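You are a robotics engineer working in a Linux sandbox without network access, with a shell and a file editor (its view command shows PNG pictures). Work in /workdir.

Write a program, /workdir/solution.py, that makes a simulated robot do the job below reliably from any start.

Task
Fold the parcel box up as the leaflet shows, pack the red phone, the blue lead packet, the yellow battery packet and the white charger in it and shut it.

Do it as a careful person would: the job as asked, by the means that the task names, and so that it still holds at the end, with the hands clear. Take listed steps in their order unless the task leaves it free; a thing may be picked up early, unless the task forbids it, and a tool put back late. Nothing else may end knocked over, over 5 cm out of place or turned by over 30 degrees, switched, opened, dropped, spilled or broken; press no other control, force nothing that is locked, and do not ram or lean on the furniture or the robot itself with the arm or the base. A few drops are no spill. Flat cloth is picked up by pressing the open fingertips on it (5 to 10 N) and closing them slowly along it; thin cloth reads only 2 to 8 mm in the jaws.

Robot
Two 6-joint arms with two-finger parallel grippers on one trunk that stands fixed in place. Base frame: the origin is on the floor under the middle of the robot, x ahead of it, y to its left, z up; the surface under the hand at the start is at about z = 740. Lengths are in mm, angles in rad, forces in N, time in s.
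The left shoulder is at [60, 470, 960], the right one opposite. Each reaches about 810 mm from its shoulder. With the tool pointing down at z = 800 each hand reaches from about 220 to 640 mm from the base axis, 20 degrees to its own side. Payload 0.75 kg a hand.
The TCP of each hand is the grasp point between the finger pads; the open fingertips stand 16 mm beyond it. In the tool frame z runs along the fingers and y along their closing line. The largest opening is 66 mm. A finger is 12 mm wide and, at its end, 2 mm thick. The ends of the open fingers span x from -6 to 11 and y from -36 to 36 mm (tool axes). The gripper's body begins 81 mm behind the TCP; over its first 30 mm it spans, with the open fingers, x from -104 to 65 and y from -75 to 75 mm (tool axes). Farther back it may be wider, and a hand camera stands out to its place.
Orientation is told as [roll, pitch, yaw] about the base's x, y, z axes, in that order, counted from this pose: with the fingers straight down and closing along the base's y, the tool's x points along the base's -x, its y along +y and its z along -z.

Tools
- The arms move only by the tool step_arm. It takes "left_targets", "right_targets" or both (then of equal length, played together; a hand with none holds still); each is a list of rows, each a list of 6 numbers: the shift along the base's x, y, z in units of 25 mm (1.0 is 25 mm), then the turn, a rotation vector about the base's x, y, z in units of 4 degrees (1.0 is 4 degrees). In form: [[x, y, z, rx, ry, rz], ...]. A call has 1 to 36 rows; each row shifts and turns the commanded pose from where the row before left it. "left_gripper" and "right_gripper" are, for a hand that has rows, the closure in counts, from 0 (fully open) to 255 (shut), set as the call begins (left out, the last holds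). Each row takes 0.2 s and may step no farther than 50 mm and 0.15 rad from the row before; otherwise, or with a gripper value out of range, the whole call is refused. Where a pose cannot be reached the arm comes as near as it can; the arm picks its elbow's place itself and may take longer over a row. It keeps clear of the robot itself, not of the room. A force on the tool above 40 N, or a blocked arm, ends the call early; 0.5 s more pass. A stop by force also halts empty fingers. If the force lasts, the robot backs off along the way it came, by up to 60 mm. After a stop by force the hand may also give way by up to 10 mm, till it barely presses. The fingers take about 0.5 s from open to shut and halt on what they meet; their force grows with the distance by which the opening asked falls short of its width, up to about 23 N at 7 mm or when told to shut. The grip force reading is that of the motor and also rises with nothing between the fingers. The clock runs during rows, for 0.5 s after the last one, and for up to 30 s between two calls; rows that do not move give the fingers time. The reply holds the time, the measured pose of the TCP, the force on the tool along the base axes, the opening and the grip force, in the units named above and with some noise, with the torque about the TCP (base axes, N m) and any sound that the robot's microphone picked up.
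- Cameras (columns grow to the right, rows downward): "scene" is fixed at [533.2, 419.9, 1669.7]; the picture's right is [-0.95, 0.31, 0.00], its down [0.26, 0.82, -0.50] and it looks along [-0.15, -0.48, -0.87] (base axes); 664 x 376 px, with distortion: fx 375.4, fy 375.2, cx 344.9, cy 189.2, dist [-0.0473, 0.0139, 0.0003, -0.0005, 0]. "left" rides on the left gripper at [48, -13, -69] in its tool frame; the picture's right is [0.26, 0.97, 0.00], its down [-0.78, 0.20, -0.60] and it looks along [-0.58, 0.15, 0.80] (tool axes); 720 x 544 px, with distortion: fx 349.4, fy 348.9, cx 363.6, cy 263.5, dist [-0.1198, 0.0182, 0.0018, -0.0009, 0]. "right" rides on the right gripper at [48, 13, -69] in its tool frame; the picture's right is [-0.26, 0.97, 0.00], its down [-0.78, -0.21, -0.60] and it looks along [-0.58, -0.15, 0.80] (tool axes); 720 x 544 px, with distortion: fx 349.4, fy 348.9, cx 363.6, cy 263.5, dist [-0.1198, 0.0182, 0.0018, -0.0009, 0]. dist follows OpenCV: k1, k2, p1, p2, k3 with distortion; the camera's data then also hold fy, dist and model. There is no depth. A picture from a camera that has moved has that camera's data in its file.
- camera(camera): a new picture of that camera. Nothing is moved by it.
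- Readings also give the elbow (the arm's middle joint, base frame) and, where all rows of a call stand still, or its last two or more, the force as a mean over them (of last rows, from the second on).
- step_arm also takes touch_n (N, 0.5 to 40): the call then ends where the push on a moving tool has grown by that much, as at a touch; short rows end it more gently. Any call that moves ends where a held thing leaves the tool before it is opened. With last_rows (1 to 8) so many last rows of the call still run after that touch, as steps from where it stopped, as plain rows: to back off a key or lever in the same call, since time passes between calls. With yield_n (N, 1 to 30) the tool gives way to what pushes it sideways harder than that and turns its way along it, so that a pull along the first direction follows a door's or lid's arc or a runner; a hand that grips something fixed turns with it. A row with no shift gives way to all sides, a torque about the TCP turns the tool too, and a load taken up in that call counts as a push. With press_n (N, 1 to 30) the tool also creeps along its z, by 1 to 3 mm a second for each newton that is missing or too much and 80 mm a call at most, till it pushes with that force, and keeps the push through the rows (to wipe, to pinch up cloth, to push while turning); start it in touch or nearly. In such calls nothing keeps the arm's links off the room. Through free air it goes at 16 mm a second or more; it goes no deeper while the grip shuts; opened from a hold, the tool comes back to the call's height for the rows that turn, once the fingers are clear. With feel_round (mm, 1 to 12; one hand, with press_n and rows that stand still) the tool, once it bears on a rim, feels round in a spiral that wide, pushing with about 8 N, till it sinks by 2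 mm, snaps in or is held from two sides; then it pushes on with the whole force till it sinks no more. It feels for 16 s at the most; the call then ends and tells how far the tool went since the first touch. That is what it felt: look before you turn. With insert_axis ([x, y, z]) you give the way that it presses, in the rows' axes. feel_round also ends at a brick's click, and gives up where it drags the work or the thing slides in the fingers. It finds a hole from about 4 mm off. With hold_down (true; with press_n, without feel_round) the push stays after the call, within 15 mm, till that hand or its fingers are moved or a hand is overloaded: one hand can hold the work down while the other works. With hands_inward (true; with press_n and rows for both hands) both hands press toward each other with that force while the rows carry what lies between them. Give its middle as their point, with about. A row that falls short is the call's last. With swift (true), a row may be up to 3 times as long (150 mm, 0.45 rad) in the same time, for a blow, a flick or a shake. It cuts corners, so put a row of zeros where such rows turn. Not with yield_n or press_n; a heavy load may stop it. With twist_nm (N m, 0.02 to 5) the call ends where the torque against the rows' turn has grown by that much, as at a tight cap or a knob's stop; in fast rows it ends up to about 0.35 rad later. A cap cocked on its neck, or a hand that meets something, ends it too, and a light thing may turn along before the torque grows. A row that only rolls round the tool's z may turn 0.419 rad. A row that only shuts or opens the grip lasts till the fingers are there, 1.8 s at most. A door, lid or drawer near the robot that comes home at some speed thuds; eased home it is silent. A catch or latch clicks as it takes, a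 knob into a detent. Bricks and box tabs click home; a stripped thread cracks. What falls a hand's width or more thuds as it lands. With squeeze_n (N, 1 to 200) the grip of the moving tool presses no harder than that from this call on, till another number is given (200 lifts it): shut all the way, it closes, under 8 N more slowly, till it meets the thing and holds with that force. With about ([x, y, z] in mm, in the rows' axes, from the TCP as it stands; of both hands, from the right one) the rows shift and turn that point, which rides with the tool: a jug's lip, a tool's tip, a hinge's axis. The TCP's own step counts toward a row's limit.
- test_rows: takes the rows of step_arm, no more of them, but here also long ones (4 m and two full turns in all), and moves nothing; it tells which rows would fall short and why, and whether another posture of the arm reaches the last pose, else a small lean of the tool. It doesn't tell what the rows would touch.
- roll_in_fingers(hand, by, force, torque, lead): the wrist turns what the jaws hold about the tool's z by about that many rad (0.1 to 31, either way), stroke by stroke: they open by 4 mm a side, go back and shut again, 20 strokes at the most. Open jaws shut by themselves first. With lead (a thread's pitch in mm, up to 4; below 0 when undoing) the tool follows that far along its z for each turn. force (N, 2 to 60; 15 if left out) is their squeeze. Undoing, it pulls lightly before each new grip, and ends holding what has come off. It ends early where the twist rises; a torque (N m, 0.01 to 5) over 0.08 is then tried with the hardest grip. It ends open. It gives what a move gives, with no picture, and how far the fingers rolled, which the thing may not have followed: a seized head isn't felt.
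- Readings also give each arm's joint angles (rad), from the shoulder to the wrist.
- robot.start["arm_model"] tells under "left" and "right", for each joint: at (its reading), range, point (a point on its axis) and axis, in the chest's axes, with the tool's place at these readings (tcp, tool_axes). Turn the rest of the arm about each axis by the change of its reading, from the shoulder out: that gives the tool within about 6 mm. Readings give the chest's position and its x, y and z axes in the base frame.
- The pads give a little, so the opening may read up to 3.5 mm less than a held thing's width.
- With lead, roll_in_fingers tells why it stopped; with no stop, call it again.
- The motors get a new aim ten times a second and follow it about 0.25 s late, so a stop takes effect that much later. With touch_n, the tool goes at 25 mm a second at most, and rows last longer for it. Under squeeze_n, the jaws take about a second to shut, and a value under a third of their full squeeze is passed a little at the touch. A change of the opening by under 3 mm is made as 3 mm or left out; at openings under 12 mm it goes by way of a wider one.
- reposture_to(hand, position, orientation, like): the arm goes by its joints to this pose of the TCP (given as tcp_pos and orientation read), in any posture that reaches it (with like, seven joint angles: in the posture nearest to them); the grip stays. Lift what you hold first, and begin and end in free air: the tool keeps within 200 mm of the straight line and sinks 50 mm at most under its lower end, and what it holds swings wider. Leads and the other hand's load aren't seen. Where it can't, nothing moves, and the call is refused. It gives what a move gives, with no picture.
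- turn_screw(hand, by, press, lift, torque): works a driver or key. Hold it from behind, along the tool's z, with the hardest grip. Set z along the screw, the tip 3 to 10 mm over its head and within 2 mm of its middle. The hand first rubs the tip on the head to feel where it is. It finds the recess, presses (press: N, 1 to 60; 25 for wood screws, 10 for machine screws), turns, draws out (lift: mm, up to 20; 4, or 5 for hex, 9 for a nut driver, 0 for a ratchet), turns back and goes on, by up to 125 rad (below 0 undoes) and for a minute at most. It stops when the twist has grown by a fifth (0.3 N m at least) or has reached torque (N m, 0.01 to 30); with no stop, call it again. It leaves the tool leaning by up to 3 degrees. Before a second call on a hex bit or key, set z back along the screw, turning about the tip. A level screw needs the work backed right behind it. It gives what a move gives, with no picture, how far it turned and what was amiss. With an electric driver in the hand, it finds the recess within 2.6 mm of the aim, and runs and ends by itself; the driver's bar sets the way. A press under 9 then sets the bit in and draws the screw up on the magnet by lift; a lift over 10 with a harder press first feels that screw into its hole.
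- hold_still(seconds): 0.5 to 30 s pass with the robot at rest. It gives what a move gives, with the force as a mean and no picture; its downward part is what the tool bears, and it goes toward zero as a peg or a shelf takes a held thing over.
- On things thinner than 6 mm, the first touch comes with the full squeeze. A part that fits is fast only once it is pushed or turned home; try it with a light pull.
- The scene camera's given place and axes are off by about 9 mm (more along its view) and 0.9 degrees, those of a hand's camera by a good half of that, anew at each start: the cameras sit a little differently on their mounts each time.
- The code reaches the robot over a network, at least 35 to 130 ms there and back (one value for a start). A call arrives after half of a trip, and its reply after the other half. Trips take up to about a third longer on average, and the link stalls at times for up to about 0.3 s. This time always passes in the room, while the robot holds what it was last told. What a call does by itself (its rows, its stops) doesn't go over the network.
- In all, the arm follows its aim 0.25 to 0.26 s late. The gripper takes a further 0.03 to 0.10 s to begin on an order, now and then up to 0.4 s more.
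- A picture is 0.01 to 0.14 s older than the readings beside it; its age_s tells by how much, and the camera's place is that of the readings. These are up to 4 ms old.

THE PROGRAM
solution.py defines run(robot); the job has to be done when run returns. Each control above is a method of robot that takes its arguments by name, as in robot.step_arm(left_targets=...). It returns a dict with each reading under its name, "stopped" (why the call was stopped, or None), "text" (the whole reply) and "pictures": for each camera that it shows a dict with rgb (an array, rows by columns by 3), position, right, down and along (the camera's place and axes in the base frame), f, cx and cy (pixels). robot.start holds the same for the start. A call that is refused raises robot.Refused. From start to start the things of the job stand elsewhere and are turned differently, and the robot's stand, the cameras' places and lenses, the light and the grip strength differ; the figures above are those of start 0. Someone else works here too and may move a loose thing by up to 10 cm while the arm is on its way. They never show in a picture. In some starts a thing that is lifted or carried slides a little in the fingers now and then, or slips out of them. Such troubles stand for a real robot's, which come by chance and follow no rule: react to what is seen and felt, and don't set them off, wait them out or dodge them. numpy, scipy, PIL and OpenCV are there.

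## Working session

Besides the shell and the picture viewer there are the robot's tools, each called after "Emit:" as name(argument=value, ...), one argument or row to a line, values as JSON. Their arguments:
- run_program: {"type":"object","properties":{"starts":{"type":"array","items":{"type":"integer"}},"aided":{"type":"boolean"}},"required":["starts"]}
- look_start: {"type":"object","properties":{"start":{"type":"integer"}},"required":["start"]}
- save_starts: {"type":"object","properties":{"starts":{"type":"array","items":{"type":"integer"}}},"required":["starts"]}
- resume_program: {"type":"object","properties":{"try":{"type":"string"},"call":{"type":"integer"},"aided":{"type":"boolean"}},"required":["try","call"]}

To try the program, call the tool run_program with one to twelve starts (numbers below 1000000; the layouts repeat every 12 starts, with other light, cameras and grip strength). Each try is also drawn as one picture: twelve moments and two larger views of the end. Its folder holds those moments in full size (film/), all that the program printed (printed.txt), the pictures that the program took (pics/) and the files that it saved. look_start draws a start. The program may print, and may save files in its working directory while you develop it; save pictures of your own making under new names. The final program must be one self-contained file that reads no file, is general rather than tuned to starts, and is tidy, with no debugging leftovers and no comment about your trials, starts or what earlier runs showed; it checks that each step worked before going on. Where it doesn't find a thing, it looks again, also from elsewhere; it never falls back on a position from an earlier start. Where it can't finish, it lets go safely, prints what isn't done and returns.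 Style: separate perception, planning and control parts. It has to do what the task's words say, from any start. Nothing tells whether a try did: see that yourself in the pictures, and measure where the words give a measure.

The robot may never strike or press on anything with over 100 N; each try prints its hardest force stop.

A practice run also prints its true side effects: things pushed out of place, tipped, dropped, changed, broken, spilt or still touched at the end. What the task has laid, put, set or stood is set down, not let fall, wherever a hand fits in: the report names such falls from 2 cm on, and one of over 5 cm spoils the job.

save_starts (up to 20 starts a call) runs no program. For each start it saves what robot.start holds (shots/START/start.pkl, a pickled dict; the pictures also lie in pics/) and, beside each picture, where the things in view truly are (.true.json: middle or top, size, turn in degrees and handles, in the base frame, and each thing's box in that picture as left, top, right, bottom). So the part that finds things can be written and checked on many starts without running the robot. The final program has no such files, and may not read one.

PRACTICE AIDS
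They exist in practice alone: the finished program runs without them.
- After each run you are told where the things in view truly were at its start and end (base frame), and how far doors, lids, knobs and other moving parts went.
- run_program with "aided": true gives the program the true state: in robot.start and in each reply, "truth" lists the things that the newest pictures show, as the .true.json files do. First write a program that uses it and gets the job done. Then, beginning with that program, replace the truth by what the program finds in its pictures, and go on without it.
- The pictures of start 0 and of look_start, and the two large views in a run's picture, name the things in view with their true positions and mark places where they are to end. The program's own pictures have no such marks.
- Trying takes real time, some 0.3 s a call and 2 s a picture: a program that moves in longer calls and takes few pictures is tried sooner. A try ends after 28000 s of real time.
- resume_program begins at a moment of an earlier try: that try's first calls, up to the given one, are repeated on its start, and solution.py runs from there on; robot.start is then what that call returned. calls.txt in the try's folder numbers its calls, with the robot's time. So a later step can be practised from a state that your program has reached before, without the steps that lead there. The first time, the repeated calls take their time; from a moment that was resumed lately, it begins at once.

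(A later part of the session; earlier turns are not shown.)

```bash
cd /workdir && cat src/c_plans.py
```

```text
# ======================================================================================
# Planning: where the box has to lie for a fold, which hands do it, and how they get there
# ======================================================================================

WORLD = Pose(np.zeros(3), np.eye(3))
FOREARM = block((-25, -25, 0), (25, 25, 300), 25)
PLACES = np.array(list(itertools.product(range(260, 561, 12), range(-280, 221, 15))), float)
EASE, CONTENT = 22.0, 8.0
DRAG_POINTS = (("base", 0, 0), ("base", 60, 0), ("base", -60, 0), ("lid", 0, 170), ("lid", 60, 250), ("lid", -60, 250),
               *((name, x, y) for name, y in (("inner wall", -170), ("front wall", -110), ("back wall", 115)) for x in (-60, 60)),
               *((side_name(sx), sx * 130, 0) for sx in (1, -1)))
# The leans and spins with which a hand that presses on a thing stays clear of the table.
PULL_SLANTS = (*itertools.product((15, 25, 35), (0, 180)), (45, 0), (55, 0))

# A stage of a hand's work; a joined one has to be reached from the one before without the wrist swinging round.
Posture = namedtuple("Posture", "side aim width joined", defaults=(False,))
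# Passes are both hands' aims at the moments when they work close together.
Rehearsal = namedtuple("Rehearsal", "script postures passes shapes gap angles")


def gap(first, second):
    """About the least distance between two lists of (solid, pose) bodies; below zero where they overlap."""
    least = np.inf
    for bodies, others in ((first, second), (second, first)):
        points = np.concatenate([place(pose, solid.probes) for solid, pose in bodies])
        least = min(least, *(solid.distance((points - pose.p) @ pose.R).min() for solid, pose in others))
    return least


def corners_of(bodies):
    return np.concatenate([place(pose, solid.corners) for solid, pose in bodies])


def box_shape(angles, frame=WORLD):
    return [(PANELS[name].solid, pose) for name, pose in panel_poses(angles, frame).items()]


def thinned(points, spacing):
    return points[np.unique((points / spacing).round(), axis=0, return_index=True)[1]]


def panel_grid(solid):
    low, high = solid.corners.min(0), solid.corners.max(0)
    axes = [np.linspace(low[k], high[k], int((high[k] - low[k]) / 34) + 2) for k in (0, 1)]
    points = np.array(list(itertools.product(*axes, [SKIN])))
    return np.concatenate([points[solid.distance(points) < 0.1], solid.corners[solid.corners[:, 2] > 0]])


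PANEL_GRIDS = {name: panel_grid(part.solid) for name, part in PANELS.items()}
HAND_POINTS = thinned(np.concatenate([solid.probes for solid in HAND_BODY]), 28)


def box_points(angles):
    return np.concatenate([place(pose, PANEL_GRIDS[name]) for name, pose in panel_poses(angles).items()])


def unfolded(script, angles):
    """A script's actions with each hold spelt out."""
    for action in script:
        if isinstance(action, Hold):
            yield from landing(angles, action)
        else:
            yield action


def rehearse(script, angles):
    """Runs through a script in the mind: the hands' postures, the box's shapes, and how near the hands come."""
    angles, postures, passes, now, least = dict(angles), [], [], {}, np.inf
    widths, joined, shapes = dict.fromkeys(SIDES, OPEN), dict.fromkeys(SIDES, False), [box_points(angles)]
    for action in unfolded(script(angles), angles):
        if isinstance(action, Expect):
            angles.update({name: span[1] for name, span in action.ranges.items()})
            shapes.append(box_points(angles))
        elif isinstance(action, Leave):
            now.pop(action.side, None)
        elif not isinstance(action, (Look, Take)):
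            side = action.side
            joined[side] &= not isinstance(action, Approach)
            if getattr(action, "grip", None) is not None and not getattr(action, "squeeze", None):
                widths[side] = action.grip
            for aim in action.aims if isinstance(action, Move) else [action.aim]:
                now[side] = aim, hand_bodies(aim, widths[side])
                if not any(other == side and np.abs(aim.p - old.p).max() < 12 and np.abs(aim.R - old.R).max() < 0.15
                           and (old.force[2] < -5) == (aim.force[2] < -5) for other, old, *_ in postures):
                    postures.append(Posture(side, aim, widths[side], joined[side]))
                    joined[side] = True
                    apart = gap(*(bodies for _, bodies in now.values())) if len(now) == 2 else np.inf
                    least = min(least, apart)
                    if apart < 80:
                        passes.append({one: now[one][0] for one in SIDES})
    return Rehearsal(script, postures, passes, thinned(np.concatenate(shapes), 15), least, angles)


def joint_ease(q):
    """How far, as a length at the hand, the joints are from their limits and from a stretched arm."""
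    stretch = 606 * (1 - np.cos((q[..., 2] - 0.196) / 2)) - 7
    limits = 150 * (np.minimum(q - JOINT_LOW - [0, 0, 0, 0, 0.1, 0], JOINT_HIGH - q).min(-1) - 0.04)
    return np.nan_to_num(np.minimum(stretch, limits), nan=-99)


class Planner:
    """Judges work at many spots at once. Ease is the least room left anywhere, in mm: work needs more than zero."""

    def __init__(self, belief):
        self.belief, self.table = belief, belief.table

    def frames(self, spots):
        return on_table(spots, self.belief.x[HEIGHT])

    def room(self, points, margin=4):
        """The least distance of each set of points from the robot's deck and from what stands round the table."""
        deck = np.maximum(points[..., 0] - DECK.corners[:, 0].max(), np.abs(points[..., 2] - 801) - 32)
        return np.minimum(deck - 4, self.table.clearance(points) - margin).min(-1)

    def thing_map(self, without=None):
        """For each cell of the table, as bits, the things that lie on it or close by."""
        bits = np.zeros(self.table.SHAPE, np.uint8)
        for name, body in zip(self.belief.things, self.belief.thing_bodies()):
            if name != without:
                bits[grow(self.table.under([body]), 2)] |= 1 << list(THINGS).index(name)
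        return bits

    def things_met(self, bits, points):
        low = points[..., 2] < self.belief.x[HEIGHT] + 36
        return np.bitwise_or.reduce(self.table.at(bits, points) * low, -1)

    def judge_hand(self, side, aim, width, frames, bits):
        tips = compose(frames, aim)
        q = joints_for(side, tips, self.belief.calibration(side))
        ease = joint_ease(q)
        met, fit = np.zeros(len(ease), np.uint8), ease > -20
        points = place(Pose(frames.p[fit], frames.R[fit]), corners_of(hand_bodies(aim, width)))
        ease[fit], met[fit] = np.minimum(ease[fit], self.room(points)), self.things_met(bits, points)
        if aim.force[2] < -5:
            ease = np.minimum(ease, self.table.at(self.table.inset, tips.p) - 15)
        return ease, met, q

    def judge_box(self, shape, frames, bits):
        points = place(frames, shape)
        support = self.table.at(self.table.inset, place(frames, PANELS["base"].solid.corners)).min(-1) + 45
        return np.minimum(self.room(points, 12), support), self.things_met(bits, points)

    def judge(self, postures, shape, spots, bits):
        """The ease at each spot, and the things in the way there."""
        ease, met = np.full(len(spots), EASE), np.zeros(len(spots), np.uint8)
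        last = {side: np.zeros((len(spots), 6)) for side in SIDES}
        for side, aim, width, joined in postures:
            live = ease > -20
            part, more, q = self.judge_hand(side, aim, width, self.frames(spots[live]), bits)
            part[joined & (np.abs(q - last[side][live]).max(1) > np.pi)] = -99
            ease[live], met[live], last[side][live] = np.minimum(ease[live], part), met[live] | more, q
        if shape is not None:
            live = ease > -20
            part, more = self.judge_box(shape, self.frames(spots[live]), bits)
            ease[live], met[live] = np.minimum(ease[live], part), met[live] | more
        return ease, met

    def forearm_ease(self, aims, frames):
        """The ease that the hands have from each other's forearm by the readings, which the robot keeps them apart by."""
        chains = {side: arm_chain(side, joints_for(side, compose(frames, aim), self.belief.calibration(side)))
                  for side, aim in aims.items()}
        gaps = []
        for side, (_, places, _) in chains.items():
            arm, offsets = (places[2] - places[4])[:, None], place(chains[OTHER[side]][0], HAND_POINTS) - places[4][:, None]
            share = np.clip((offsets * arm).sum(-1, keepdims=True) / (arm ** 2).sum(-1, keepdims=True), 0, 1)
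            gaps.append(np.linalg.norm(offsets - share * arm, axis=-1).min(-1))
        return np.interp(np.nan_to_num(np.min(gaps, 0)), (0, 48, 54, 59, 68), (-50, -3, 3, 9, EASE))

    def judge_option(self, option, spots, bits):
        ease, met = self.judge(option.postures, option.shapes, spots, bits)
        for aims in option.passes:
            live = ease > -8
            ease[live] = np.minimum(ease[live], self.forearm_ease(aims, self.frames(spots[live])))
        return ease, met

    def judge_options(self, rehearsals, spots, bits):
        """For each spot the best of a step's options: its number, its ease and the things in its way."""
        ease, met = map(np.array, zip(*(self.judge_option(option, spots, bits) for option in rehearsals)))
        cramp = np.array([[0.3 * max(18 - option.gap, 0) + 0.2 * k] for k, option in enumerate(rehearsals)])
        best = (ease - cramp - 6.0 * np.bitwise_count(met)).argmax(0)
        return best, ease[best, np.arange(len(spots))], met[best, np.arange(len(spots))]

    def rehearse_step(self, step, angles):
        rehearsals = [rehearse(script, angles) for script in step.options]
        widest = max(option.gap for option in rehearsals)
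        return [option for option in rehearsals if option.gap > min(6, widest - 3)]

    def best_spot(self, steps, rehearsals, yaws, bits):
        """The merit, the ease and the things in the way of the spot that suits the most steps, and that spot."""
        spots, here = np.array([(*xy, angle) for angle in yaws for xy in PLACES]), self.belief.spot
        least, blocked = np.full(len(spots), EASE), np.zeros(len(spots), np.uint8)
        for count, step in enumerate(steps):
            if count:
                rehearsals = self.rehearse_step(step, rehearsals[0].angles)
            _, ease, more = self.judge_options(rehearsals, spots, bits)
            ease = np.minimum(ease, least)
            if count and ease.max() < min(CONTENT + 4, least.max() - 1):
                break
            keep = ease > min(CONTENT, ease.max() - 1)
            spots, least, blocked = spots[keep], ease[keep], (blocked | more)[keep]
        merit = least - 3.0 * np.bitwise_count(blocked) - 0.015 * np.hypot(*(spots - here)[:, :2].T)
        best = (merit - 0.1 * np.abs(spots[:, 2] - 180)).argmax()
        return merit[best], least[best], blocked[best], spots[best]

    def work_spot(self, steps, drags):
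        """Where the box is to lie for the first step, and for as many after it as can be.

        Returns that spot or, where the box can stay, the script to use; and the things that are in the way.
        The box is kept with its lid toward the robot's right, and is turned no more than it has to be.
        The more drags there have been for this step, the less is asked of the spot."""
        may_turn = drags < 4
        here, bits = self.belief.spot, self.thing_map()
        rehearsals = self.rehearse_step(steps[0], self.belief.angles())
        (option,), (present,), (met,) = self.judge_options(rehearsals, here[None], bits)
        stay = None, rehearsals[option].script, met
        square = abs(wrap(here[2] - 180)) < 9 or self.belief.packed or not may_turn
        if present >= max(CONTENT - 4 * drags, -3) and square and not met:
            return stay
        results = []
        for yaws in [[here[2] % 360]] * bool(square) + [(175, 180, 185), range(140, 221, 10)] * may_turn:
            results.append(self.best_spot(steps, rehearsals, yaws, bits))
            if results[-1][1] > (2 if self.belief.packed else 5):
                break
        merit, least, blocked, spot = max(results, key=lambda result: result[1])
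        if present > 0 and (square or least < 5) and min(present, CONTENT + 4) - 3.0 * np.bitwise_count(met) > merit - 3:
            return stay
        if least < -3:
            raise Trouble(f"there is no place on the table at which the hands can {steps[0].name}")
        return spot, None, blocked

    def drag_holds(self, side, point, width, ways, bits):
        """The holds at a point that can drag the box: for each, along each way, its ease so far and the things met."""
        angles, frames, force = self.belief.angles(), self.frames(ways.reshape(-1, 3)), 12 + len(self.belief.packed) / 2
        holds = [Hold(side, *point, azimuth, lean, spin, width, force) for azimuth in range(0, 360, 45)
                 for lean, spin in ((0, 0), (15, 0), (15, 180), (30, 0), (30, 180))]
        lifted = {name: angles[name] for name in flattened(holds[0])}
        pressed = {**angles, **dict.fromkeys(lifted, 0.0)}
        if place(panel_poses(pressed)[point[0]], [(*point[1:], 0)])[0, 2] > 2 or sum(lifted.values()) > 85:
            return
        standing = [body for body in box_shape(pressed) if corners_of([body])[:, 2].max() > 12]
        standing += [(THING_SOLIDS[name], on_table(spot, CARD)) for name, spot in self.belief.packed.items()]
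        room, touched = self.judge_box(box_points(pressed), frames, bits)
        room, touched = room - min(room[0] - 4, 0), touched & ~touched[0]
        for hold in holds:
            aim = hold_aim(hold, {}, 0, hold.force)
            ease, met, q = self.judge_hand(side, aim, width, frames, bits)
            ease[np.abs(q[:, 5] - q[0, 5]) > np.pi] = -99
            if ease[0] > 1 and not (standing and min(gap(hand_bodies(raised(aim, rise), width), standing) for rise in (0, 40)) < 6):
                first = self.judge_hand(side, raised(hold_aim(hold, lifted, 8), 55), width, self.frames(ways[0, :1]), bits)[0]
                yield (hold, np.minimum.accumulate(np.minimum(np.minimum(ease, first), room).reshape(ways.shape[:2]), 1),
                       (met | touched).reshape(ways.shape[:2]))

    def drag(self, goal):
        """How to drag the box toward the goal: the holds, the spots on the way, and the things in it.

        One hand can only shift the box; it takes two, well apart, to turn it."""
        start, bits, angles = self.belief.spot, self.thing_map(), self.belief.angles()
        change = np.r_[(goal - start)[:2], wrap(goal[2] - start[2])]
        share = np.linspace(0, 1, int(np.abs(change * [1, 1, 4]).max() / 12) + 3)[:, None]
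        ways = start + change * (share + np.array([0, 1, -1])[:, None, None] * share * (1 - share) * [1, 1, -1])
        turning = abs(change[2]) > 1

        def rate(team):
            holds, ease, met = zip(*team)
            ease, met = np.min(ease, 0), np.bitwise_or.reduce(met)
            cost = sum(hold.lean / 15 + sum(angles[name] for name in flattened(hold)) / 5 for hold in holds)
            if len(holds) == 2:
                cost += max(260 - np.hypot(holds[0].x - holds[1].x, holds[0].y - holds[1].y), 0) ** 2 / 1000
            else:
                cost += np.hypot(holds[0].x, holds[0].y) / (25 if self.belief.packed else 100)
            results = [(-np.inf,)]
            for k, count in enumerate((ease > 1).sum(1)):
                blocked = np.bitwise_or.reduce(met[k, :count])
                merit = 60 * count / len(share) + min(ease[k, count - 1], 15) - 8.0 * np.bitwise_count(blocked)
                if count > 2:
                    results.append((merit - bool(k) - cost, holds, ways[k, :count], blocked))
            return max(results, key=lambda result: result[0])

        def apart(holds, spot):
            aims = [carried(self.frames(spot), hold_aim(hold, {})) for hold in holds]
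            return gap(*(self.arm_bodies(hold.side, joints_for(hold.side, aim), OPEN) for hold, aim in zip(holds, aims))) > 35

        left, right = ([one for point in DRAG_POINTS for one in sorted(
            self.drag_holds(side, point, 12 if turning else OPEN, ways, bits), key=lambda one: rate([one])[0])[-2:]] for side in SIDES)
        teams = itertools.product(left, right) if turning else zip(left + right)
        for merit, *plan in sorted(map(rate, teams), key=lambda result: -result[0]):
            if merit > -np.inf and (not turning or all(apart(plan[0], spot) for spot in plan[1][[0, -1]])):
                return plan
        if turning and np.hypot(*change[:2]) > 25:
            return self.drag(np.r_[goal[:2], start[2]])
        raise Trouble("no hand can drag the box")

    def grasps(self, name):
        """The ways to take a thing where it lies, the best first."""
        spots, bits, found = np.array([self.belief.things[name]]), self.thing_map(), []
        others = [body for other, body in zip(self.belief.things, self.belief.thing_bodies()) if other != name]
        for grasp in itertools.starmap(Grasp, itertools.product(SIDES, (90, -90), (0, 8, 15, 22, 30), (0, 180))):
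            aims = [grasp_aim(name, grasp), grasp_aim(name, grasp, CARRY), backed(grasp_aim(name, grasp), HOVER)]
            ease = self.judge([Posture(grasp.side, aim, OPEN) for aim in aims], None, spots, bits)[0][0]
            if ease > 0:
                hands = [hand_bodies(carried(self.frames(spots[0]), aim), grasp_opening(name)) for aim in aims[::2]]
                ease = min(ease, gap(sum(hands, []), others + self.belief.box_bodies()) + 6)
            if ease > 0:
                found.append((min(ease, 12) - grasp.lean / 30, grasp))
        return [grasp for _, grasp in sorted(found, reverse=True)]

    def take_ease(self, name, spots, bits, leans):
        """The ease of the best way to take a thing with one of these leans, at each spot."""
        return np.max([self.judge([Posture(grasp.side, grasp_aim(name, grasp, rise), OPEN) for rise in (0, CARRY)], None, spots, bits)[0]
                       for grasp in itertools.starmap(Grasp, itertools.product(SIDES, (90, -90), leans, (0, 180)))], 0)

    def pull(self, name):
        """How to slide a thing under the fingertips to where it can be taken: a grasp on its top, and its way."""
        here, bits = self.belief.things[name], self.thing_map(name)
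        taken = (bits > 0) | self.table.under(self.belief.box_bodies())
        room = np.minimum(ndimage.distance_transform_edt(~taken) * self.table.CELL, self.table.inset + 10)
        moves = np.array([(*along(length, heading), spin) for length in (35, 60, 90, 130)
                          for heading in range(0, 360, 15) for spin in (0, 30, -30)])
        ways = here + moves[:, None] * np.linspace(0, 1, 11)[:, None]
        free = self.table.at(room, place(self.frames(ways), THING_SOLIDS[name].probes)).min(-1)[:, 1:].min(-1)
        worth, best = np.minimum(3 * free - 3, self.take_ease(name, ways[:, -1], bits, (0, 15, 30))), (0,)
        for side, azimuth, slant in itertools.product(SIDES, range(0, 360, 20), PULL_SLANTS):
            grasp = Grasp(side, azimuth, *slant)
            postures = [Posture(side, backed(pull_aim(name, grasp), away), PULL_OPENING) for away in (0, HOVER)]
            if self.judge(postures, None, here[None], bits)[0][0] > 0:
                ease = self.judge(postures, None, ways.reshape(-1, 3), bits)[0].reshape(ways.shape[:2]).min(1)
                merit = np.minimum(worth, ease + 8) * (ease > 0) - np.abs(moves) @ (0.02, 0.02, 0.08) - (grasp.lean / 30) ** 3
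                if merit.max() > best[0]:
                    best = merit.max(), grasp, ways[merit.argmax()]
        return best[1:]

    def stow_step(self, name):
        """The step that packs a thing: each way to take it, with each way round that leaves the hand room in the box."""
        takes, rooms, box = {}, {}, box_shape(self.belief.angles())[1:]
        for grasp in self.grasps(name):
            takes.setdefault(grasp._replace(azimuth=0), grasp)
        for take, azimuth in itertools.product(takes.values(), (90, -90)):
            aims = [carried(berth_frame(name), grasp_aim(name, take._replace(azimuth=azimuth), rise)) for rise in (0, 40, CARRY)]
            rooms[take, azimuth] = min(gap(hand_bodies(aim, THINGS[name].size[0] + 4), box) for aim in aims)
        least = np.clip(max(rooms.values(), default=0) - 1, -9, -3)
        return Step(f"pack the {name}", {}, [variants(stow, [name], [take], [azimuth])[0]
                                             for (take, azimuth), room in rooms.items() if room > least])

    def free_spot(self, name, box_spots, handiness):
        """A grasp, and a place for the thing that is clear of the others and of the box at all its spots.

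        Handiness is what it is worth, as ease, that an upright hand can take the thing from there."""
        bits = self.thing_map(name)
        taken = shrink(bits > 0, 2)
        for spot in box_spots:
            taken |= self.table.under(box_shape(self.belief.angles(), self.frames(spot)))
            taken |= self.table.under(box_shape({name: self.belief.angle(name) * (name not in ("back wall", "lid"))
                                                 for name in HINGES}, self.frames(spot)))
        room = np.minimum(ndimage.distance_transform_edt(~taken) * self.table.CELL - 14, self.table.inset - 8)
        here = self.belief.things[name]
        spots = np.array(list(itertools.product(range(240, 700, 20), range(-500, 501, 20), range(0, 360, 30))), float)
        spots = spots[self.table.at(room, spots) > THINGS[name].size[0] / 2]
        free = self.table.at(room, place(self.frames(spots), THING_SOLIDS[name].probes)).min(-1)
        spots, free, best = spots[free > 0], free[free > 0], (-np.inf,)
        if len(spots):
            cost = 0.02 * np.hypot(*(spots - here)[:, :2].T) + 0.01 * np.abs(wrap(spots[:, 2] - here[2]))
            cost += handiness * (self.take_ease(name, spots, bits, (0, 15)) < 8)
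            for grasp in self.grasps(name)[:6]:
                postures = [Posture(grasp.side, grasp_aim(name, grasp, rise), OPEN) for rise in (0, 110)]
                ease = self.judge(postures, None, spots, bits)[0]
                merit = np.where(ease > 0, np.minimum(ease, free - 10) - cost, -np.inf)
                if merit.max() > best[0] + 2:
                    best = merit.max(), grasp, spots[merit.argmax()]
        if len(best) == 1:
            raise Trouble(f"there is no free place for the {name}")
        return best[1:]

    def arm_bodies(self, side, q, width):
        tip, places, _ = arm_chain(side, q, self.belief.calibration(side))
        z = (places[4] - places[2]) / np.linalg.norm(places[4] - places[2])
        x = np.cross(UP, z) / np.linalg.norm(np.cross(UP, z))
        return hand_bodies(tip, width) + [(FOREARM, Pose(places[2], np.c_[x, np.cross(z, x), z]))]

    def clearances(self, side, q, width, other, load=None):
        """How clear an arm is of the other one, of the box and the things, of the table and of the room."""
        bodies = self.arm_bodies(side, q, width)
        if load:
            bodies.append((load[0], compose(bodies[-2][1], load[1])))
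        points = np.concatenate([place(pose, solid.probes) for solid, pose in bodies])
        return np.array([gap(bodies, other), gap(bodies, self.belief.box_bodies() + self.belief.thing_bodies()),
                         points[:, 2].min() - self.belief.x[HEIGHT], self.room(points)])

    def route(self, side, start, goal, width, other, load=None):
        """Joint postures that lead from start to goal through free air; load is a held (solid, pose in the tip frame)."""
        calibration = self.belief.calibration(side)

        def aside(q, height, pulls=(0, 0.08, 0.16)):
            tip = tip_pose(side, q, calibration)
            home = np.r_[(SHOULDER[side] - tip.p)[:2], 0]
            moved = [joints_for(side, Pose(tip.p + height * UP + pull * home, tip.R), calibration) for pull in pulls]
            return next(([q] for q in moved if joint_ease(q) > -5), [])

        def clear(q):
            return self.clearances(side, q, width, other, load)

        ends = np.minimum(clear(start), clear(goal))
        wanted, needed = np.minimum(ends - 2, (28, 18, 25, 10)), np.minimum(ends - (3, 10, 10, 10), (12, 4, 8, -2))
        near = [(50,), (120,), (190,), (25, (0.25, 0.15))]
        ways = [[], *([*aside(start, *a), *aside(goal, *a)] for a in near),
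                *([*aside(start, *a), PARK, *aside(goal, *b)] for a, b in itertools.product([*near, (20,)], repeat=2))]
        best = 0, None
        for way in ways:
            postures, least = [], np.full(4, np.inf)
            for a, b in itertools.pairwise([start, *way, goal]):
                tips = tip_pose(side, a), tip_pose(side, b)
                count = int(max(np.abs(b - a).max() / 0.1, np.linalg.norm(tips[1].p - tips[0].p) / 26,
                                np.linalg.norm(turn_vector(tips[1].R @ tips[0].R.T)) / 0.095)) + 1
                postures += [a + (b - a) * (k + 1) / count for k in range(count)]
            for q in postures[:-1]:
                least = np.minimum(least, clear(q))
                if (least - needed).min() < best[0] and (least < wanted).any():
                    break
            if (least >= wanted).all():
                return postures
            best = max(best, ((least - needed).min(), postures), key=lambda result: result[0])
        if best[1] is None:
            raise Trouble(f"the {side} hand finds no free way")
        return best[1]

    def viewpoints(self, side, target, width, other):
        """Postures from which a hand's camera sees the target between its fingers."""
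        for azimuth, lean, height in itertools.product(range(0, 360, 45), (0, 20), (170, 240)):
            R = tool(azimuth, lean)
            q = joints_for(side, Pose(target - R @ (-25 - 0.25 * height, 0, height), R), self.belief.calibration(side))
            if joint_ease(q) > 3 and self.clearances(side, q, width, other).min() > 25:
                yield q


# A posture, the same for both arms, that is high and close to the arm's own shoulder.
PARK = np.array([0.3, -0.55, 1.85, 0.0, 1.45, 0.0])
```

```bash
cd /workdir && sed -n 150,702p src/b_perception.py
```

```text
    return offsets, strength * view.shows(across) * (np.abs(offsets) <= reach)


def best_offsets(offsets, strength, spread):
    """Where each profile peaks, nearer peaks being preferred, and how high."""
    rows = np.arange(len(strength))
    rank = np.sqrt(np.maximum(strength, 0)) * np.exp(-0.5 * (offsets / spread[:, None]) ** 2)
    rank[:, 1:-1] *= (strength[:, 1:-1] >= strength[:, 2:]) & (strength[:, 1:-1] >= strength[:, :-2])
    k = np.clip(rank.argmax(1), 1, len(offsets) - 2)
    a, b, c = strength[rows, k - 1], strength[rows, k], strength[rows, k + 1]
    return offsets[k] + np.clip(0.5 * (a - c) / np.minimum(a - 2 * b + c, -1e-6), -1, 1), b


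def climb(score, spot, steps, directions=np.eye(3)):
    """Pattern search for the best spot near the given one."""
    spot = np.array(spot, float)
    best = score(spot)
    for step in steps:
        moves = np.concatenate([directions, -directions]) * step
        for _ in range(12):
            scores = [score(spot + move) for move in moves]
            if max(scores) <= best:
                break
            best, spot = max(scores), spot + moves[np.argmax(scores)]
    return spot, best


def distinct(candidates, apart, count):
    """The first so many candidates that differ from each earlier one by more than apart in some figure."""
    kept = []
    for candidate in candidates:
        if len(kept) < count and all((np.abs(candidate - other) > apart).any() for other in kept):
            kept.append(candidate)
    return kept


class TableMap:
    """Where the bare table top has been seen, and what has to be taken to stand elsewhere."""

    CELL, LOW, SHAPE = 5.0, np.array([50.0, -800.0]), (170, 320)

    def __init__(self):
        self.height = TABLE
        self.bare = self.inset = None
        self.headroom = np.full(self.SHAPE, 100.0)

    def cells(self):
        xy = self.LOW + self.CELL * np.stack(np.indices(self.SHAPE), -1)
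        return np.concatenate([xy, np.full(self.SHAPE + (1,), self.height)], -1)

    def index(self, points):
        return np.clip(np.rint((points[..., :2] - self.LOW) / self.CELL), 0, np.array(self.SHAPE) - 1).astype(int)

    def at(self, grid, points):
        index = self.index(points)
        return grid[index[..., 0], index[..., 1]]

    def lies_behind(self, eye, rays):
        if self.bare is None:
            return np.ones(rays.shape[:-1], bool)
        reach = (self.height - eye[2]) / np.minimum(rays[..., 2:], -1e-3)
        return self.at(self.bare, eye + reach * rays)

    def under(self, bodies):
        mask = np.zeros(self.SHAPE, np.uint8)
        for solid, pose in bodies:
            corners = (place(pose, solid.corners)[:, 1::-1] - self.LOW[::-1]) / self.CELL
            cv2.fillConvexPoly(mask, cv2.convexHull((corners * 8).astype(np.int32)), 1, shift=3)
        return mask > 0

    def survey(self, sightings, blank, things, height):
        """Spreads out from the blank over all that is smooth and grey in the (view, camera) sightings."""
        self.height = height
        cells, known = self.cells(), self.under(blank)
        patches = []
        for view, camera in sightings:
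            uv, depth = view.project(camera, cells)
            seen = view.shows(uv) & (depth > 50) & (np.linalg.norm(cells - camera.p, axis=-1) < 800)
            labels = ndimage.label(plain_grey(view))[0]
            patches.append(seen * labels[tuple(np.rint(uv[..., ::-1] * seen[..., None]).astype(int).transpose(2, 0, 1))])
        bare = np.zeros(self.SHAPE, bool)
        seeds = grow(known, 3) & ~grow(known, 1)
        for _ in range(4):
            for patch in patches:
                hits, sizes = np.bincount(patch[seeds], minlength=patch.max() + 1), np.bincount(patch.ravel())
                bare |= (patch > 0) & ((hits > 15) & ((hits > 0.15 * sizes) | (hits > 60)))[patch]
            seeds |= shrink(bare, 1)
        filled = shrink(grow(bare | known | grow(self.under(things), 2), 3), 3)
        islands = ndimage.label(filled)[0]
        island = islands == np.bincount(islands[known]).argmax()
        hull = cv2.convexHull(np.argwhere(grow(shrink(island & bare, 6), 6))[:, ::-1].astype(np.int32))
        self.bare = island & (cv2.fillConvexPoly(np.zeros(self.SHAPE, np.uint8), hull, 1) > 0)
        self.inset = (ndimage.distance_transform_edt(self.bare) - ndimage.distance_transform_edt(~self.bare)) * self.CELL
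        blocked = ~self.bare & (np.cumsum(shrink(self.bare, 4), 0) > 0) | ~self.bare.any(0) & (cells[..., 0] > 350)
        self.headroom = (ndimage.distance_transform_edt(~blocked) - ndimage.distance_transform_edt(blocked)) * self.CELL

    def clearance(self, points):
        """How far points are from what stands beyond the bare table, taken to be low at its rim and to rise."""
        beside, above = self.at(self.headroom, points), points[..., 2] - self.height
        return np.maximum(beside, np.maximum((above - 80 + 2 * np.minimum(beside, 0)) / 2.2, above - 300))


def plain_grey(view):
    light = cv2.GaussianBlur(view.light, (0, 0), 1.2)
    slope = np.hypot(*np.gradient(light))
    warm, green = (cv2.GaussianBlur(image, (0, 0), 2) for image in (view.warm, view.green))
    grey = (np.abs(warm - 0.005) < 0.045) & (np.abs(green) < 0.022) & ~view.hidden
    return shrink(grey & (slope < 0.018), 1)


def thing_colour(view, name):
    """+1 where a pixel has the thing's colour, -1 where it has not, 0 where it doesn't tell."""
    if name == "white charger":
        grey = (np.abs(view.warm - 0.01) < 0.08) & (np.abs(view.green) < 0.03) & ~view.hidden
        ground = grey | (view.card() > 0)
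        around = [cv2.blur(image.astype("f4"), (151, 151)) for image in (view.light * ground, ground)]
        excess = view.light - around[0] / np.maximum(around[1], 1e-3)
        evidence = np.where(grey, np.clip((excess - 0.09) / 0.06, -1, 1), -1)
    elif name == "blue lead packet":
        evidence = np.clip((-view.warm - 0.08) / 0.05, -1, 1)
    elif name == "yellow battery packet":
        evidence = np.clip(np.minimum(view.warm - 0.2, view.green - 0.05) / 0.03, -1, 1)
    else:
        faint = ndimage.label(shrink(grow((view.warm > 0.02) & (view.green < -0.022), 2), 2))[0]
        strong = np.bincount(faint[(view.warm > 0.13) & (view.green < -0.08)], minlength=faint.max() + 1)
        evidence = np.where((faint > 0) & (strong > 30)[faint], 1.0, -1.0)
    filled = np.zeros(view.shape, np.uint8)
    blobs = shrink(grow((evidence > 0.3) & ~view.hidden, 2), 2).astype(np.uint8)
    outlines = cv2.findContours(blobs, cv2.RETR_EXTERNAL, cv2.CHAIN_APPROX_SIMPLE)[0]
    for outline in outlines:
        cv2.fillConvexPoly(filled, cv2.convexHull(outline), 1)
    return np.where(filled, 1.0, evidence) * ~view.hidden


class ThingFinder:
    """Matches one thing's shape to its colour in one view."""

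    def __init__(self, name, view, camera, height):
        self.name, self.view, self.camera, self.height = name, view, camera, height
        self.evidence = thing_colour(view, name)
        self.coarse = cv2.blur(self.evidence, (2, 2))[::2, ::2]
        self.sides = np.maximum(self.coarse, 0 if name == "white charger" else -1)

    def masks(self, spot):
        pose = on_table(spot, self.height)
        return [self.view.covered(self.camera, [(solids[self.name], pose)], 2) for solids in (THING_TOPS, THING_SOLIDS)]

    def score(self, spot):
        top, whole = self.masks(spot)
        return self.coarse[top].sum() + 0.6 * self.sides[whole & ~top].sum()

    def quality(self, spot):
        """How well (up to 1) the thing fits there, and how much of its top is in sight."""
        top, whole = self.masks(spot)
        corners = place(on_table(spot, self.height), THING_TOPS[self.name].points)
        uv, depth = self.view.project(self.camera, corners)
        shown = (self.view.shows(uv) & (depth > 50)).mean()
        if shown < 0.3 or top.sum() < 20:
            return 0.0, 0.0
        beside = grow(whole, 5) & ~grow(whole, 1)
        return self.coarse[top & (self.coarse != 0)].mean() - 1.5 * (self.coarse[beside] > 0).mean(), shown

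    def refine(self, spot):
        return climb(self.score, spot, [(3, 3, 4), (1, 1, 1.5)])[0]

    def candidates(self, allowed):
        width, length, tall = THINGS[self.name].size
        labels = ndimage.label(self.evidence > 0.3)[0]
        areas = np.bincount(labels.ravel())
        for blob in np.flatnonzero(areas[1:] > 150) + 1:
            ray = self.view.rays(self.camera, np.argwhere(labels == blob).mean(0)[::-1])
            depth = (self.height + 0.75 * tall - self.camera.p[2]) / min(ray[2], -1e-3)
            middle = self.camera.p + depth * ray
            if 0.15 < areas[blob] * depth ** 2 / (width * length * self.view.focal.prod()) < 3.5 and allowed(middle):
                starts = sorted(([*middle[:2], angle] for angle in range(0, 180, 20)), key=self.score)[-2:]
                yield max((self.refine(climb(self.score, start, [(8, 8, 10)])[0]) for start in starts), key=self.score)


def find_thing(name, sightings, height, allowed):
    """The spot of a thing at this height that the (view, camera) sightings agree on best, or None."""
    finders = [ThingFinder(name, view, camera, height) for view, camera in sightings]
    best, most = None, 0.1
    for finder in finders:
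        for spot in finder.candidates(allowed):
            quality, shown = finder.quality(spot)
            if quality < 0.5:
                continue
            merit = 0.0
            for other in finders:
                if other.quality(spot)[1]:
                    agreement, part = other.quality(other.refine(spot))
                    merit += max(agreement - 0.5, -0.3) * part
            merit *= quality * shown ** 2 * (300 / np.linalg.norm(finder.camera.p - [*spot[:2], height])) ** 0.5
            if merit > most:
                best, most = spot, merit
    return best


# The range of a hinge that has yet to be seen, the angle that the views so far point to, and how strongly.
Guess = namedtuple("Guess", "low high angle credit")


class Belief:
    """A Gaussian estimate of both arms' calibration, the box's place and its hinge angles."""

    def __init__(self):
        self.x = np.zeros(STATE_SIZE)
        self.x[HEIGHT] = TABLE
        self.P = np.diag(np.r_[CALIBRATION_SIGMA, CALIBRATION_SIGMA, 30, 30, 8, 3, [0.3] * len(HINGES)] ** 2)
        self.postures = {}
        self.table = TableMap()
        self.things, self.packed = {}, {}
        self.unsure = {}

    @property
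    def spot(self):
        return self.x[SPOT].copy()

    @property
    def frame(self):
        return on_table(self.x[SPOT], self.x[HEIGHT])

    def calibration(self, side):
        return self.x[ARM[side]]

    def angle(self, hinge):
        return self.x[HINGE[hinge]]

    def angles(self, x=None):
        return dict(zip(HINGES, (self.x if x is None else x)[HEIGHT + 1:]))

    def doubt(self, hinge):
        return np.sqrt(self.P[HINGE[hinge], HINGE[hinge]])

    def box_bodies(self, x=None):
        x = self.x if x is None else x
        poses = panel_poses(self.angles(x), on_table(x[SPOT], x[HEIGHT]))
        return [(PANELS[name].solid, poses[name]) for name in PANELS]

    def thing_bodies(self):
        return [(THING_SOLIDS[name], on_table(spot, self.x[HEIGHT])) for name, spot in self.things.items()]

    def packed_bodies(self, x):
        frame = on_table(x[SPOT], x[HEIGHT])
        return [(THING_SOLIDS[name], compose(frame, on_table(spot, CARD))) for name, spot in self.packed.items()]

    def loosen(self, index, sigma):
        index = np.arange(STATE_SIZE)[index]
        self.P[index, index] += np.square(sigma)

    def expect(self, hinge, angle, sigma):
        """Replaces what is known of a hinge."""
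        k = HINGE[hinge]
        self.P[k], self.P[:, k] = 0, 0
        self.x[k], self.P[k, k] = angle, sigma ** 2

    def suppose(self, ranges):
        """Takes note of the (lowest, likeliest, highest) angles that hinges may have after work on them."""
        for hinge, (low, likely, high) in ranges.items():
            self.expect(hinge, likely, max((high - low) / 4, 2))
            self.unsure.pop(hinge, None)
            if high > low:
                self.unsure[hinge] = Guess(low, high, likely, 0.0)

    def jostle(self):
        """Allows for what a touch of the box may do to it."""
        self.loosen(SPOT, (2.5, 2.5, 0.8))
        self.loosen(slice(HEIGHT + 1, None), np.where(np.abs(self.x[HEIGHT + 1:]) > 5, 1.5, 0.3))

    def mask_robot(self, view, load=None):
        camera = view.camera(self.calibration(view.side))
        bodies = {side: hand_bodies(tip_pose(side, view.joints[side], self.calibration(side)), view.widths[side])
                  for side in SIDES}
        held = [(load[0], compose(bodies[view.side][-1][1], load[1]))] if load else []
        own = view.covered(camera, bodies[view.side][:4] + held)
        other = view.covered(camera, bodies[OTHER[view.side]] + [(DECK, Pose(np.zeros(3), np.eye(3)))])
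        black = (view.light < np.log(150)) & (np.abs(view.warm) < 0.08)
        near = grow(own | other, 25)
        view.hidden = grow(own | other | ~view.framed | grow(shrink(black & near, 3), 3), 4)

    def take_in(self, view, load=None):
        """Readies the belief for a new view: what was left of the arm's error fades with the change of posture."""
        q = view.joints[view.side]
        fade = np.exp(-np.linalg.norm((q - self.postures.get(view.side, q)) * [2, 2, 2, 1, 1, 0.5]))
        rest = np.arange(STATE_SIZE)[ARM[view.side]][REST.start:]
        self.x[rest] *= fade
        self.P[rest] *= fade
        self.P[:, rest] *= fade
        self.loosen(rest, CALIBRATION_SIGMA[REST.start:] * np.sqrt(1.02 - fade ** 2))
        self.postures[view.side] = q
        self.mask_robot(view, load)

    def pixel_rates(self, view, x, edges, on_box):
        """How far each edge point moves along its normal, in pixels, for a change of each part of the state."""
        calibration = x[ARM[view.side]]
        camera = view.camera(calibration)
        slope = edges.normal * view.focal
        local = np.c_[slope, -(edges.normal * (edges.uv - view.centre)).sum(1)] / edges.depth[:, None]
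        pull = local @ camera.R.T
        twists = []
        for k, sigma in enumerate(CALIBRATION_SIGMA * 1e-3):
            moved = view.camera(calibration + sigma * np.eye(26)[k])
            twists.append(np.r_[moved.p - camera.p, turn_vector(moved.R @ camera.R.T)] / sigma)
        rates = np.zeros((len(pull), STATE_SIZE))
        rates[:, ARM[view.side]] = -np.c_[pull, np.cross(edges.points - camera.p, pull)] @ np.array(twists).T
        if not on_box:
            rates[:, ARM[view.side]] *= np.isin(np.arange(26), np.arange(CAMERA.start, CAMERA_TURN.stop))
            return rates
        frame = on_table(x[SPOT], x[HEIGHT])
        rates[:, SPOT] = np.c_[pull[:, :2], np.radians(np.cross(edges.points - frame.p, pull)[:, 2])]
        rates[:, HEIGHT] = pull[:, 2]
        poses, names = panel_poses(self.angles(x), frame), np.array(list(PANELS))[edges.owner]
        for name in HINGES:
            hinge, axis = place(poses[name], [PANELS[name].hinge])[0], poses[name].R @ PANELS[name].axis
            rates[:, HINGE[name]] = np.radians(np.cross(edges.points - hinge, pull) @ axis) * np.isin(names, carried_by(name))
        return rates

    def fit(self, view, measure, start, reaches, on_box=True):
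        """The state and covariance that best explain the edges that measure(x, reach) finds."""
        x, P = start.copy(), self.P
        for reach in reaches:
            edges, offsets, strength = measure(x, reach)
            if len(edges.uv) < 4:
                break
            J = self.pixel_rates(view, x, edges, on_box)
            spread = np.clip(2 * np.sqrt(((J @ self.P) * J).sum(1)), 2.5, reach)
            miss, peak = best_offsets(offsets, strength, spread)
            mm = view.focal[0] / edges.depth
            alike = np.unique(edges.edge, return_inverse=True, return_counts=True)
            variance = (0.6 ** 2 + (0.2 * mm) ** 2 + alike[2][alike[1]] * (0.3 * mm) ** 2) * np.where(edges.on_table, 1, 2.5)
            weight = np.clip(peak - 0.7, 0, 1) / variance
            width = np.maximum(0.25 * spread, 0.7 * mm + 0.5)
            origin, residual = x, miss
            for _ in range(4):
                trust = weight / (1 + (residual / width) ** 2) ** (1 if reach > 6 else 2)
                P = np.linalg.solve(np.eye(STATE_SIZE) + self.P @ (J.T * trust) @ J, self.P)
                x = self.x + P @ (J.T * trust) @ (miss + J @ (origin - self.x))
                residual = miss - J @ (x - origin)
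        return x, (P + P.T) / 2

    def fit_fingers(self, view):
        """Places the camera on the hand by the outlines of the open fingers."""
        def measure(x, reach):
            calibration = x[ARM[view.side]]
            tip = tip_pose(view.side, view.joints[view.side], calibration)
            bodies = [(FINGER_ENDS[sign], finger_pose(tip, sign, view.widths[view.side])) for sign in (-1, 1)]
            edges = trace_edges(view, view.camera(calibration), bodies, (0, 1), TableMap())
            edges = Edges(*(a[(edges.points - tip.p) @ tip.R[:, 2] > -32] for a in edges))
            offsets = np.arange(-reach - 3, reach + 4)
            light = sample(view.light, edges.uv[:, None] + offsets[:, None] * edges.normal[:, None])
            dark_within = ndimage.minimum_filter1d(light, 7, axis=1) < np.log(230)
            rise = ndimage.gaussian_filter1d(np.exp(light), 1.0, axis=1, order=1)
            return edges, offsets, dark_within * rise / 12

        view.hidden = ~view.framed
        self.x, self.P = self.fit(view, measure, self.x, (36, 24, 14, 8, 5, 3), on_box=False)
        self.mask_robot(view)

    def fit_box(self, view, start, reaches, ignore=()):
        owners = [k for k, name in enumerate(PANELS) if name not in ignore]

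        def measure(x, reach):
            edges = trace_edges(view, view.camera(x[ARM[view.side]]), self.box_bodies(x), owners, self.table)
            return edges, *edge_profiles(view, edges, reach)

        return self.fit(view, measure, start, reaches)

    def support(self, view, x, names=tuple(PANELS)):
        """For each visible edge point of the panels, how well (0 to 1) the picture bears it out."""
        owners = [k for k, name in enumerate(PANELS) if name in names]
        edges = trace_edges(view, view.camera(x[ARM[view.side]]), self.box_bodies(x), owners, self.table)
        if not len(edges.uv):
            return edges, np.zeros(0)
        offsets, strength = edge_profiles(view, edges, 3)
        return edges, np.clip((strength * np.exp(-0.5 * (offsets / 3) ** 2)).max(1) / 1.5 - 0.33, 0, 1)

    def card_evidence(self, view, step):
        """The view's card colour, thinned out. The floor's colour is much the same, only a little less yellow."""
        card = cv2.blur(view.card(), (step, step))[::step, ::step]
        if self.table.bare is None:
            yellow = cv2.blur(view.green, (15, 15))[::step, ::step]
            return np.minimum(card, card * np.clip((yellow - 0.002) / 0.004, 0, 1) + (card < 0))
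        uv = np.stack(np.meshgrid(np.arange(0, view.shape[1], step), np.arange(0, view.shape[0], step)), -1)
        camera = view.camera(self.calibration(view.side))
        return np.where(self.table.lies_behind(camera.p, view.rays(camera, uv)), card, np.minimum(card, 0.3 * card))

    def misfit(self, view, x):
        """The share of the box's area in the picture on which picture and state clearly disagree, at its outline."""
        camera = view.camera(x[ARM[view.side]])
        card = self.card_evidence(view, 4) * ~grow(view.covered(camera, self.packed_bodies(x) + self.thing_bodies(), 4), 3)
        model = view.covered(camera, self.box_bodies(x), 4)
        wrong = shrink(model & (card < -0.5) | ~model & (card > 0.5) & (self.table.bare is not None), 1)
        patches, outline = ndimage.label(wrong)[0], grow(model, 2) & ~shrink(model, 2)
        return (wrong & np.isin(patches, patches[outline])).sum() / max((model & (card != 0)).sum(), 500)

    def search_spots(self, views, shifts, turns, count):
        """The distinct spots, of all the shifts and turns, at which the box best covers the card in the views."""
        evidence = [(view, view.camera(self.calibration(view.side)), self.card_evidence(view, 8)) for view in views]
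        poses = panel_poses(self.angles())
        bodies = [(PANELS[name].solid, poses[name]) for name in PANELS]

        def score(spot):
            frame, total = on_table(spot, self.x[HEIGHT]), 0
            for view, camera, card in evidence:
                mask = view.covered(Pose((camera.p - frame.p) @ frame.R, frame.R.T @ camera.R), bodies, 8)
                total += card[mask].sum() - 0.7 * np.maximum(card[grow(mask, 4) & ~mask], 0).sum()
            return total

        spots = sorted((self.spot + spot for spot in itertools.product(shifts, shifts, turns)), key=score, reverse=True)
        peaks = [climb(score, spot, [(20, 20, 8), (8, 8, 3), (3, 3, 1)]) for spot in distinct(spots[:150], (65, 65, 25), 3 * count)]
        return distinct([spot for spot, _ in sorted(peaks, key=lambda peak: -peak[1])], (28, 28, 15), count)

    def hinge_scorer(self, view, x, hinges, names):
        """A function that tells how well angles of these hinges agree with the named panels' edges and with the card."""
        index, (low, high) = [HINGE[hinge] for hinge in hinges], np.array([self.unsure[hinge][:2] for hinge in hinges]).T
        camera, card, trial = view.camera(x[ARM[view.side]]), self.card_evidence(view, 3), x.copy()

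        @functools.cache
        def score(*angles):
            trial[index], surprise = angles, angles - self.x[index]
            if (angles < low - 0.01).any() or (angles > high + 0.01).any():
                return -np.inf
            return ((self.support(view, trial, names)[1] - 0.45).sum()
                    + card[view.covered(camera, self.box_bodies(trial), 3)].sum() / 40
                    + (1.5 * np.exp(-0.5 * (surprise / 7) ** 2) - 0.5 * (surprise / 30) ** 2).sum())

        return lambda angles: score(*np.round(angles, 2))

    def search_hinges(self, view, x, hinges):
        """The state with the angles of linked hinges that the view bears out best, and by how much each beats distant ones."""
        index, (low, high) = [HINGE[hinge] for hinge in hinges], np.array([self.unsure[hinge][:2] for hinge in hinges]).T
        names = {name for hinge in hinges for name in carried_by(hinge)}
        others = {name for hinge in self.unsure for name in carried_by(hinge)} - names
        score = self.hinge_scorer(view, x, hinges, names)
        each = (len(hinges) * 90 / np.prod(high - low)) ** (1 / len(hinges))
        grid = itertools.product(*(np.linspace(a, b, int((b - a) * min(each, 0.4)) + 2) for a, b in zip(low, high)))
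        grid = sorted(map(np.array, grid), key=score, reverse=True)
        moves = np.linalg.inv([[other in carried_by(hinge) for other in hinges] for hinge in hinges])
        starts = [np.clip(self.x[index], low, high), *grid[:len(hinges) + 1], *distinct(grid, 9, 3)]
        peaks = sorted((climb(score, start, (4, 2, 1), moves)[0] for start in starts), key=score, reverse=True)
        rivals = []
        for angles in distinct([*peaks[:1], starts[0], *peaks[1:]], 4, 4):
            fitted = x.copy()
            fitted[index] = angles
            fitted = self.fit_box(view, fitted, (8, 5, 3), others)[0]
            fitted[index] = np.clip(fitted[index], low, high)
            rivals.append((self.hinge_scorer(view, fitted, hinges, set(PANELS) - others)(fitted[index]), fitted))
        top, best = max(rivals, key=lambda rival: rival[0])
        near = self.hinge_scorer(view, best, hinges, names)
        nudged = [best[index] + 10 * move for move in np.concatenate([np.eye(len(hinges)), moves, -np.eye(len(hinges)), -moves])]
        leads = [(top - merit, fitted[index]) for merit, fitted in rivals]
        leads += [(near(best[index]) - near(angles), angles) for angles in nudged + distinct(grid, 9, 6)]
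        return best, [min(9, *(lead for lead, angles in leads if abs(angles[k] - best[i]) > 9)) for k, i in enumerate(index)]

    def settle_hinges(self, view, x):
        """The state with the unsure hinges as the view suggests, and the guesses for those that remain unsure."""
        guesses, settled = {}, []
        for root in (name for name in HINGES if PANELS[name].parent == "base"):
            hinges = [name for name in carried_by(root) if name in self.unsure]
            if hinges:
                x, leads = self.search_hinges(view, x, hinges)
                for hinge, lead in zip(hinges, leads):
                    guess, angle = self.unsure[hinge], x[HINGE[hinge]]
                    credit = lead + guess.credit * (1 if abs(angle - guess.angle) < 9 else -1)
                    if credit > 2.5:
                        settled.append(hinge)
                    else:
                        guesses[hinge] = guess._replace(angle=angle if credit > 0 else guess.angle, credit=abs(credit))
        for hinge in settled:
            self.expect(hinge, x[HINGE[hinge]], 4)
        return x, guesses

    def update(self, view, search=False):
        """Corrects the belief by a view; returns how many edge points bear the result out, none if it fits badly.

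        With search, a box that isn't where it was expected is looked for round about."""
        saved = self.x.copy(), self.P.copy()
        for lost in (False, True)[:1 + search]:
            if lost:
                self.x[SPOT] = self.search_spots([view], (-80, -40, 0, 40, 80), (-16, 0, 16), 1)[0]
                self.loosen(SPOT, (15, 15, 5))
            x, guesses, reaches = self.x, {}, (28, 18, 11, 7, 4, 3)
            if self.unsure:
                x = self.fit_box(view, x, (24, 14, 8, 5), [name for hinge in self.unsure for name in carried_by(hinge)])[0]
                (x, guesses), reaches = self.settle_hinges(view, x), (8, 5, 4, 3)
            loose = [name for hinge in guesses for name in carried_by(hinge)]
            x, P = self.fit_box(view, x, reaches, loose)
            edges, borne = self.support(view, x, [name for name in PANELS if name not in loose])
            outline = borne[edges.on_table]
            if (self.misfit(view, x) < (0.15 if loose else 0.04) and outline.sum() + 2 > 0.7 * len(outline)
                    and borne.sum() >= 30 * lost):
                self.x, self.P, self.unsure = x, P, guesses
                return borne.sum()
            self.x, self.P = saved[0].copy(), saved[1].copy()
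        return 0

    def find_blank(self, views):
        """Looks for the flat blank anywhere before the robot; returns how many edge points bear it out."""
        self.x[SPOT] = 420, -60, 180
        for view in views:
            self.mask_robot(view)
        prior, results = (self.x.copy(), self.P.copy()), []

        def go_through(x, P, count):
            self.x, self.P, self.postures, total = x.copy(), P.copy(), {}, 0
            shown = [len(self.support(view, x)[1]) for view in views]
            for k in np.argsort(shown)[::-1][:count]:
                if shown[k] > 15:
                    self.take_in(views[k])
                    total += self.update(views[k], True)
            return total, self.x, self.P

        richest = sorted(views, key=lambda view: (view.card() > 0).sum())[-4:]
        for spot in self.search_spots(richest, range(-180, 181, 60), range(-180, 180, 20), 3):
            prior[0][SPOT] = spot
            results.append(go_through(*prior, 4))
        x = max(results, key=lambda result: result[0])[1]
        return go_through(x, prior[1] * 0.5, len(views))[0]

    def sightings(self, views):
        for view in views:
            self.mask_robot(view)
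        return [(view, view.camera(self.calibration(view.side))) for view in views]

    def map_table(self, views):
        self.table.survey(self.sightings(views), self.box_bodies(), self.thing_bodies(), self.x[HEIGHT])

    def find_on_table(self, name, views):
        """Looks for a thing on the table, beside the box and the other things; returns whether it was seen."""
        others = [body for other, body in zip(self.things, self.thing_bodies()) if other != name] + self.box_bodies()[:1]

        def allowed(point):
            free = all(solid.distance((point * [1, 1, 0] + [0, 0, pose.p[2]] - pose.p) @ pose.R) > 8 for solid, pose in others)
            return free and self.table.at(self.table.inset, point) > -50

        spot = find_thing(name, self.sightings(views), self.x[HEIGHT], allowed)
        if spot is not None:
            before = self.things.get(name, spot)[2]
            self.things[name] = np.r_[spot[:2], before + wrap(2 * (spot[2] - before)) / 2]
        return spot is not None

    def find_in_box(self, name, views):
        """Looks for a thing on the floor of the box; returns whether it was seen."""
        frame = self.frame

        def allowed(point):
            return (np.abs((point - frame.p) @ frame.R)[:2] < (SIDE_X, BACK_Y)).all()

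        spot = find_thing(name, self.sightings(views), self.x[HEIGHT] + CARD, allowed)
        if spot is not None:
            self.packed[name] = np.r_[(spot[:2] - frame.p[:2]) @ frame.R[:2, :2], spot[2] - self.spot[2]]
            self.things.pop(name, None)
        return spot is not None
```

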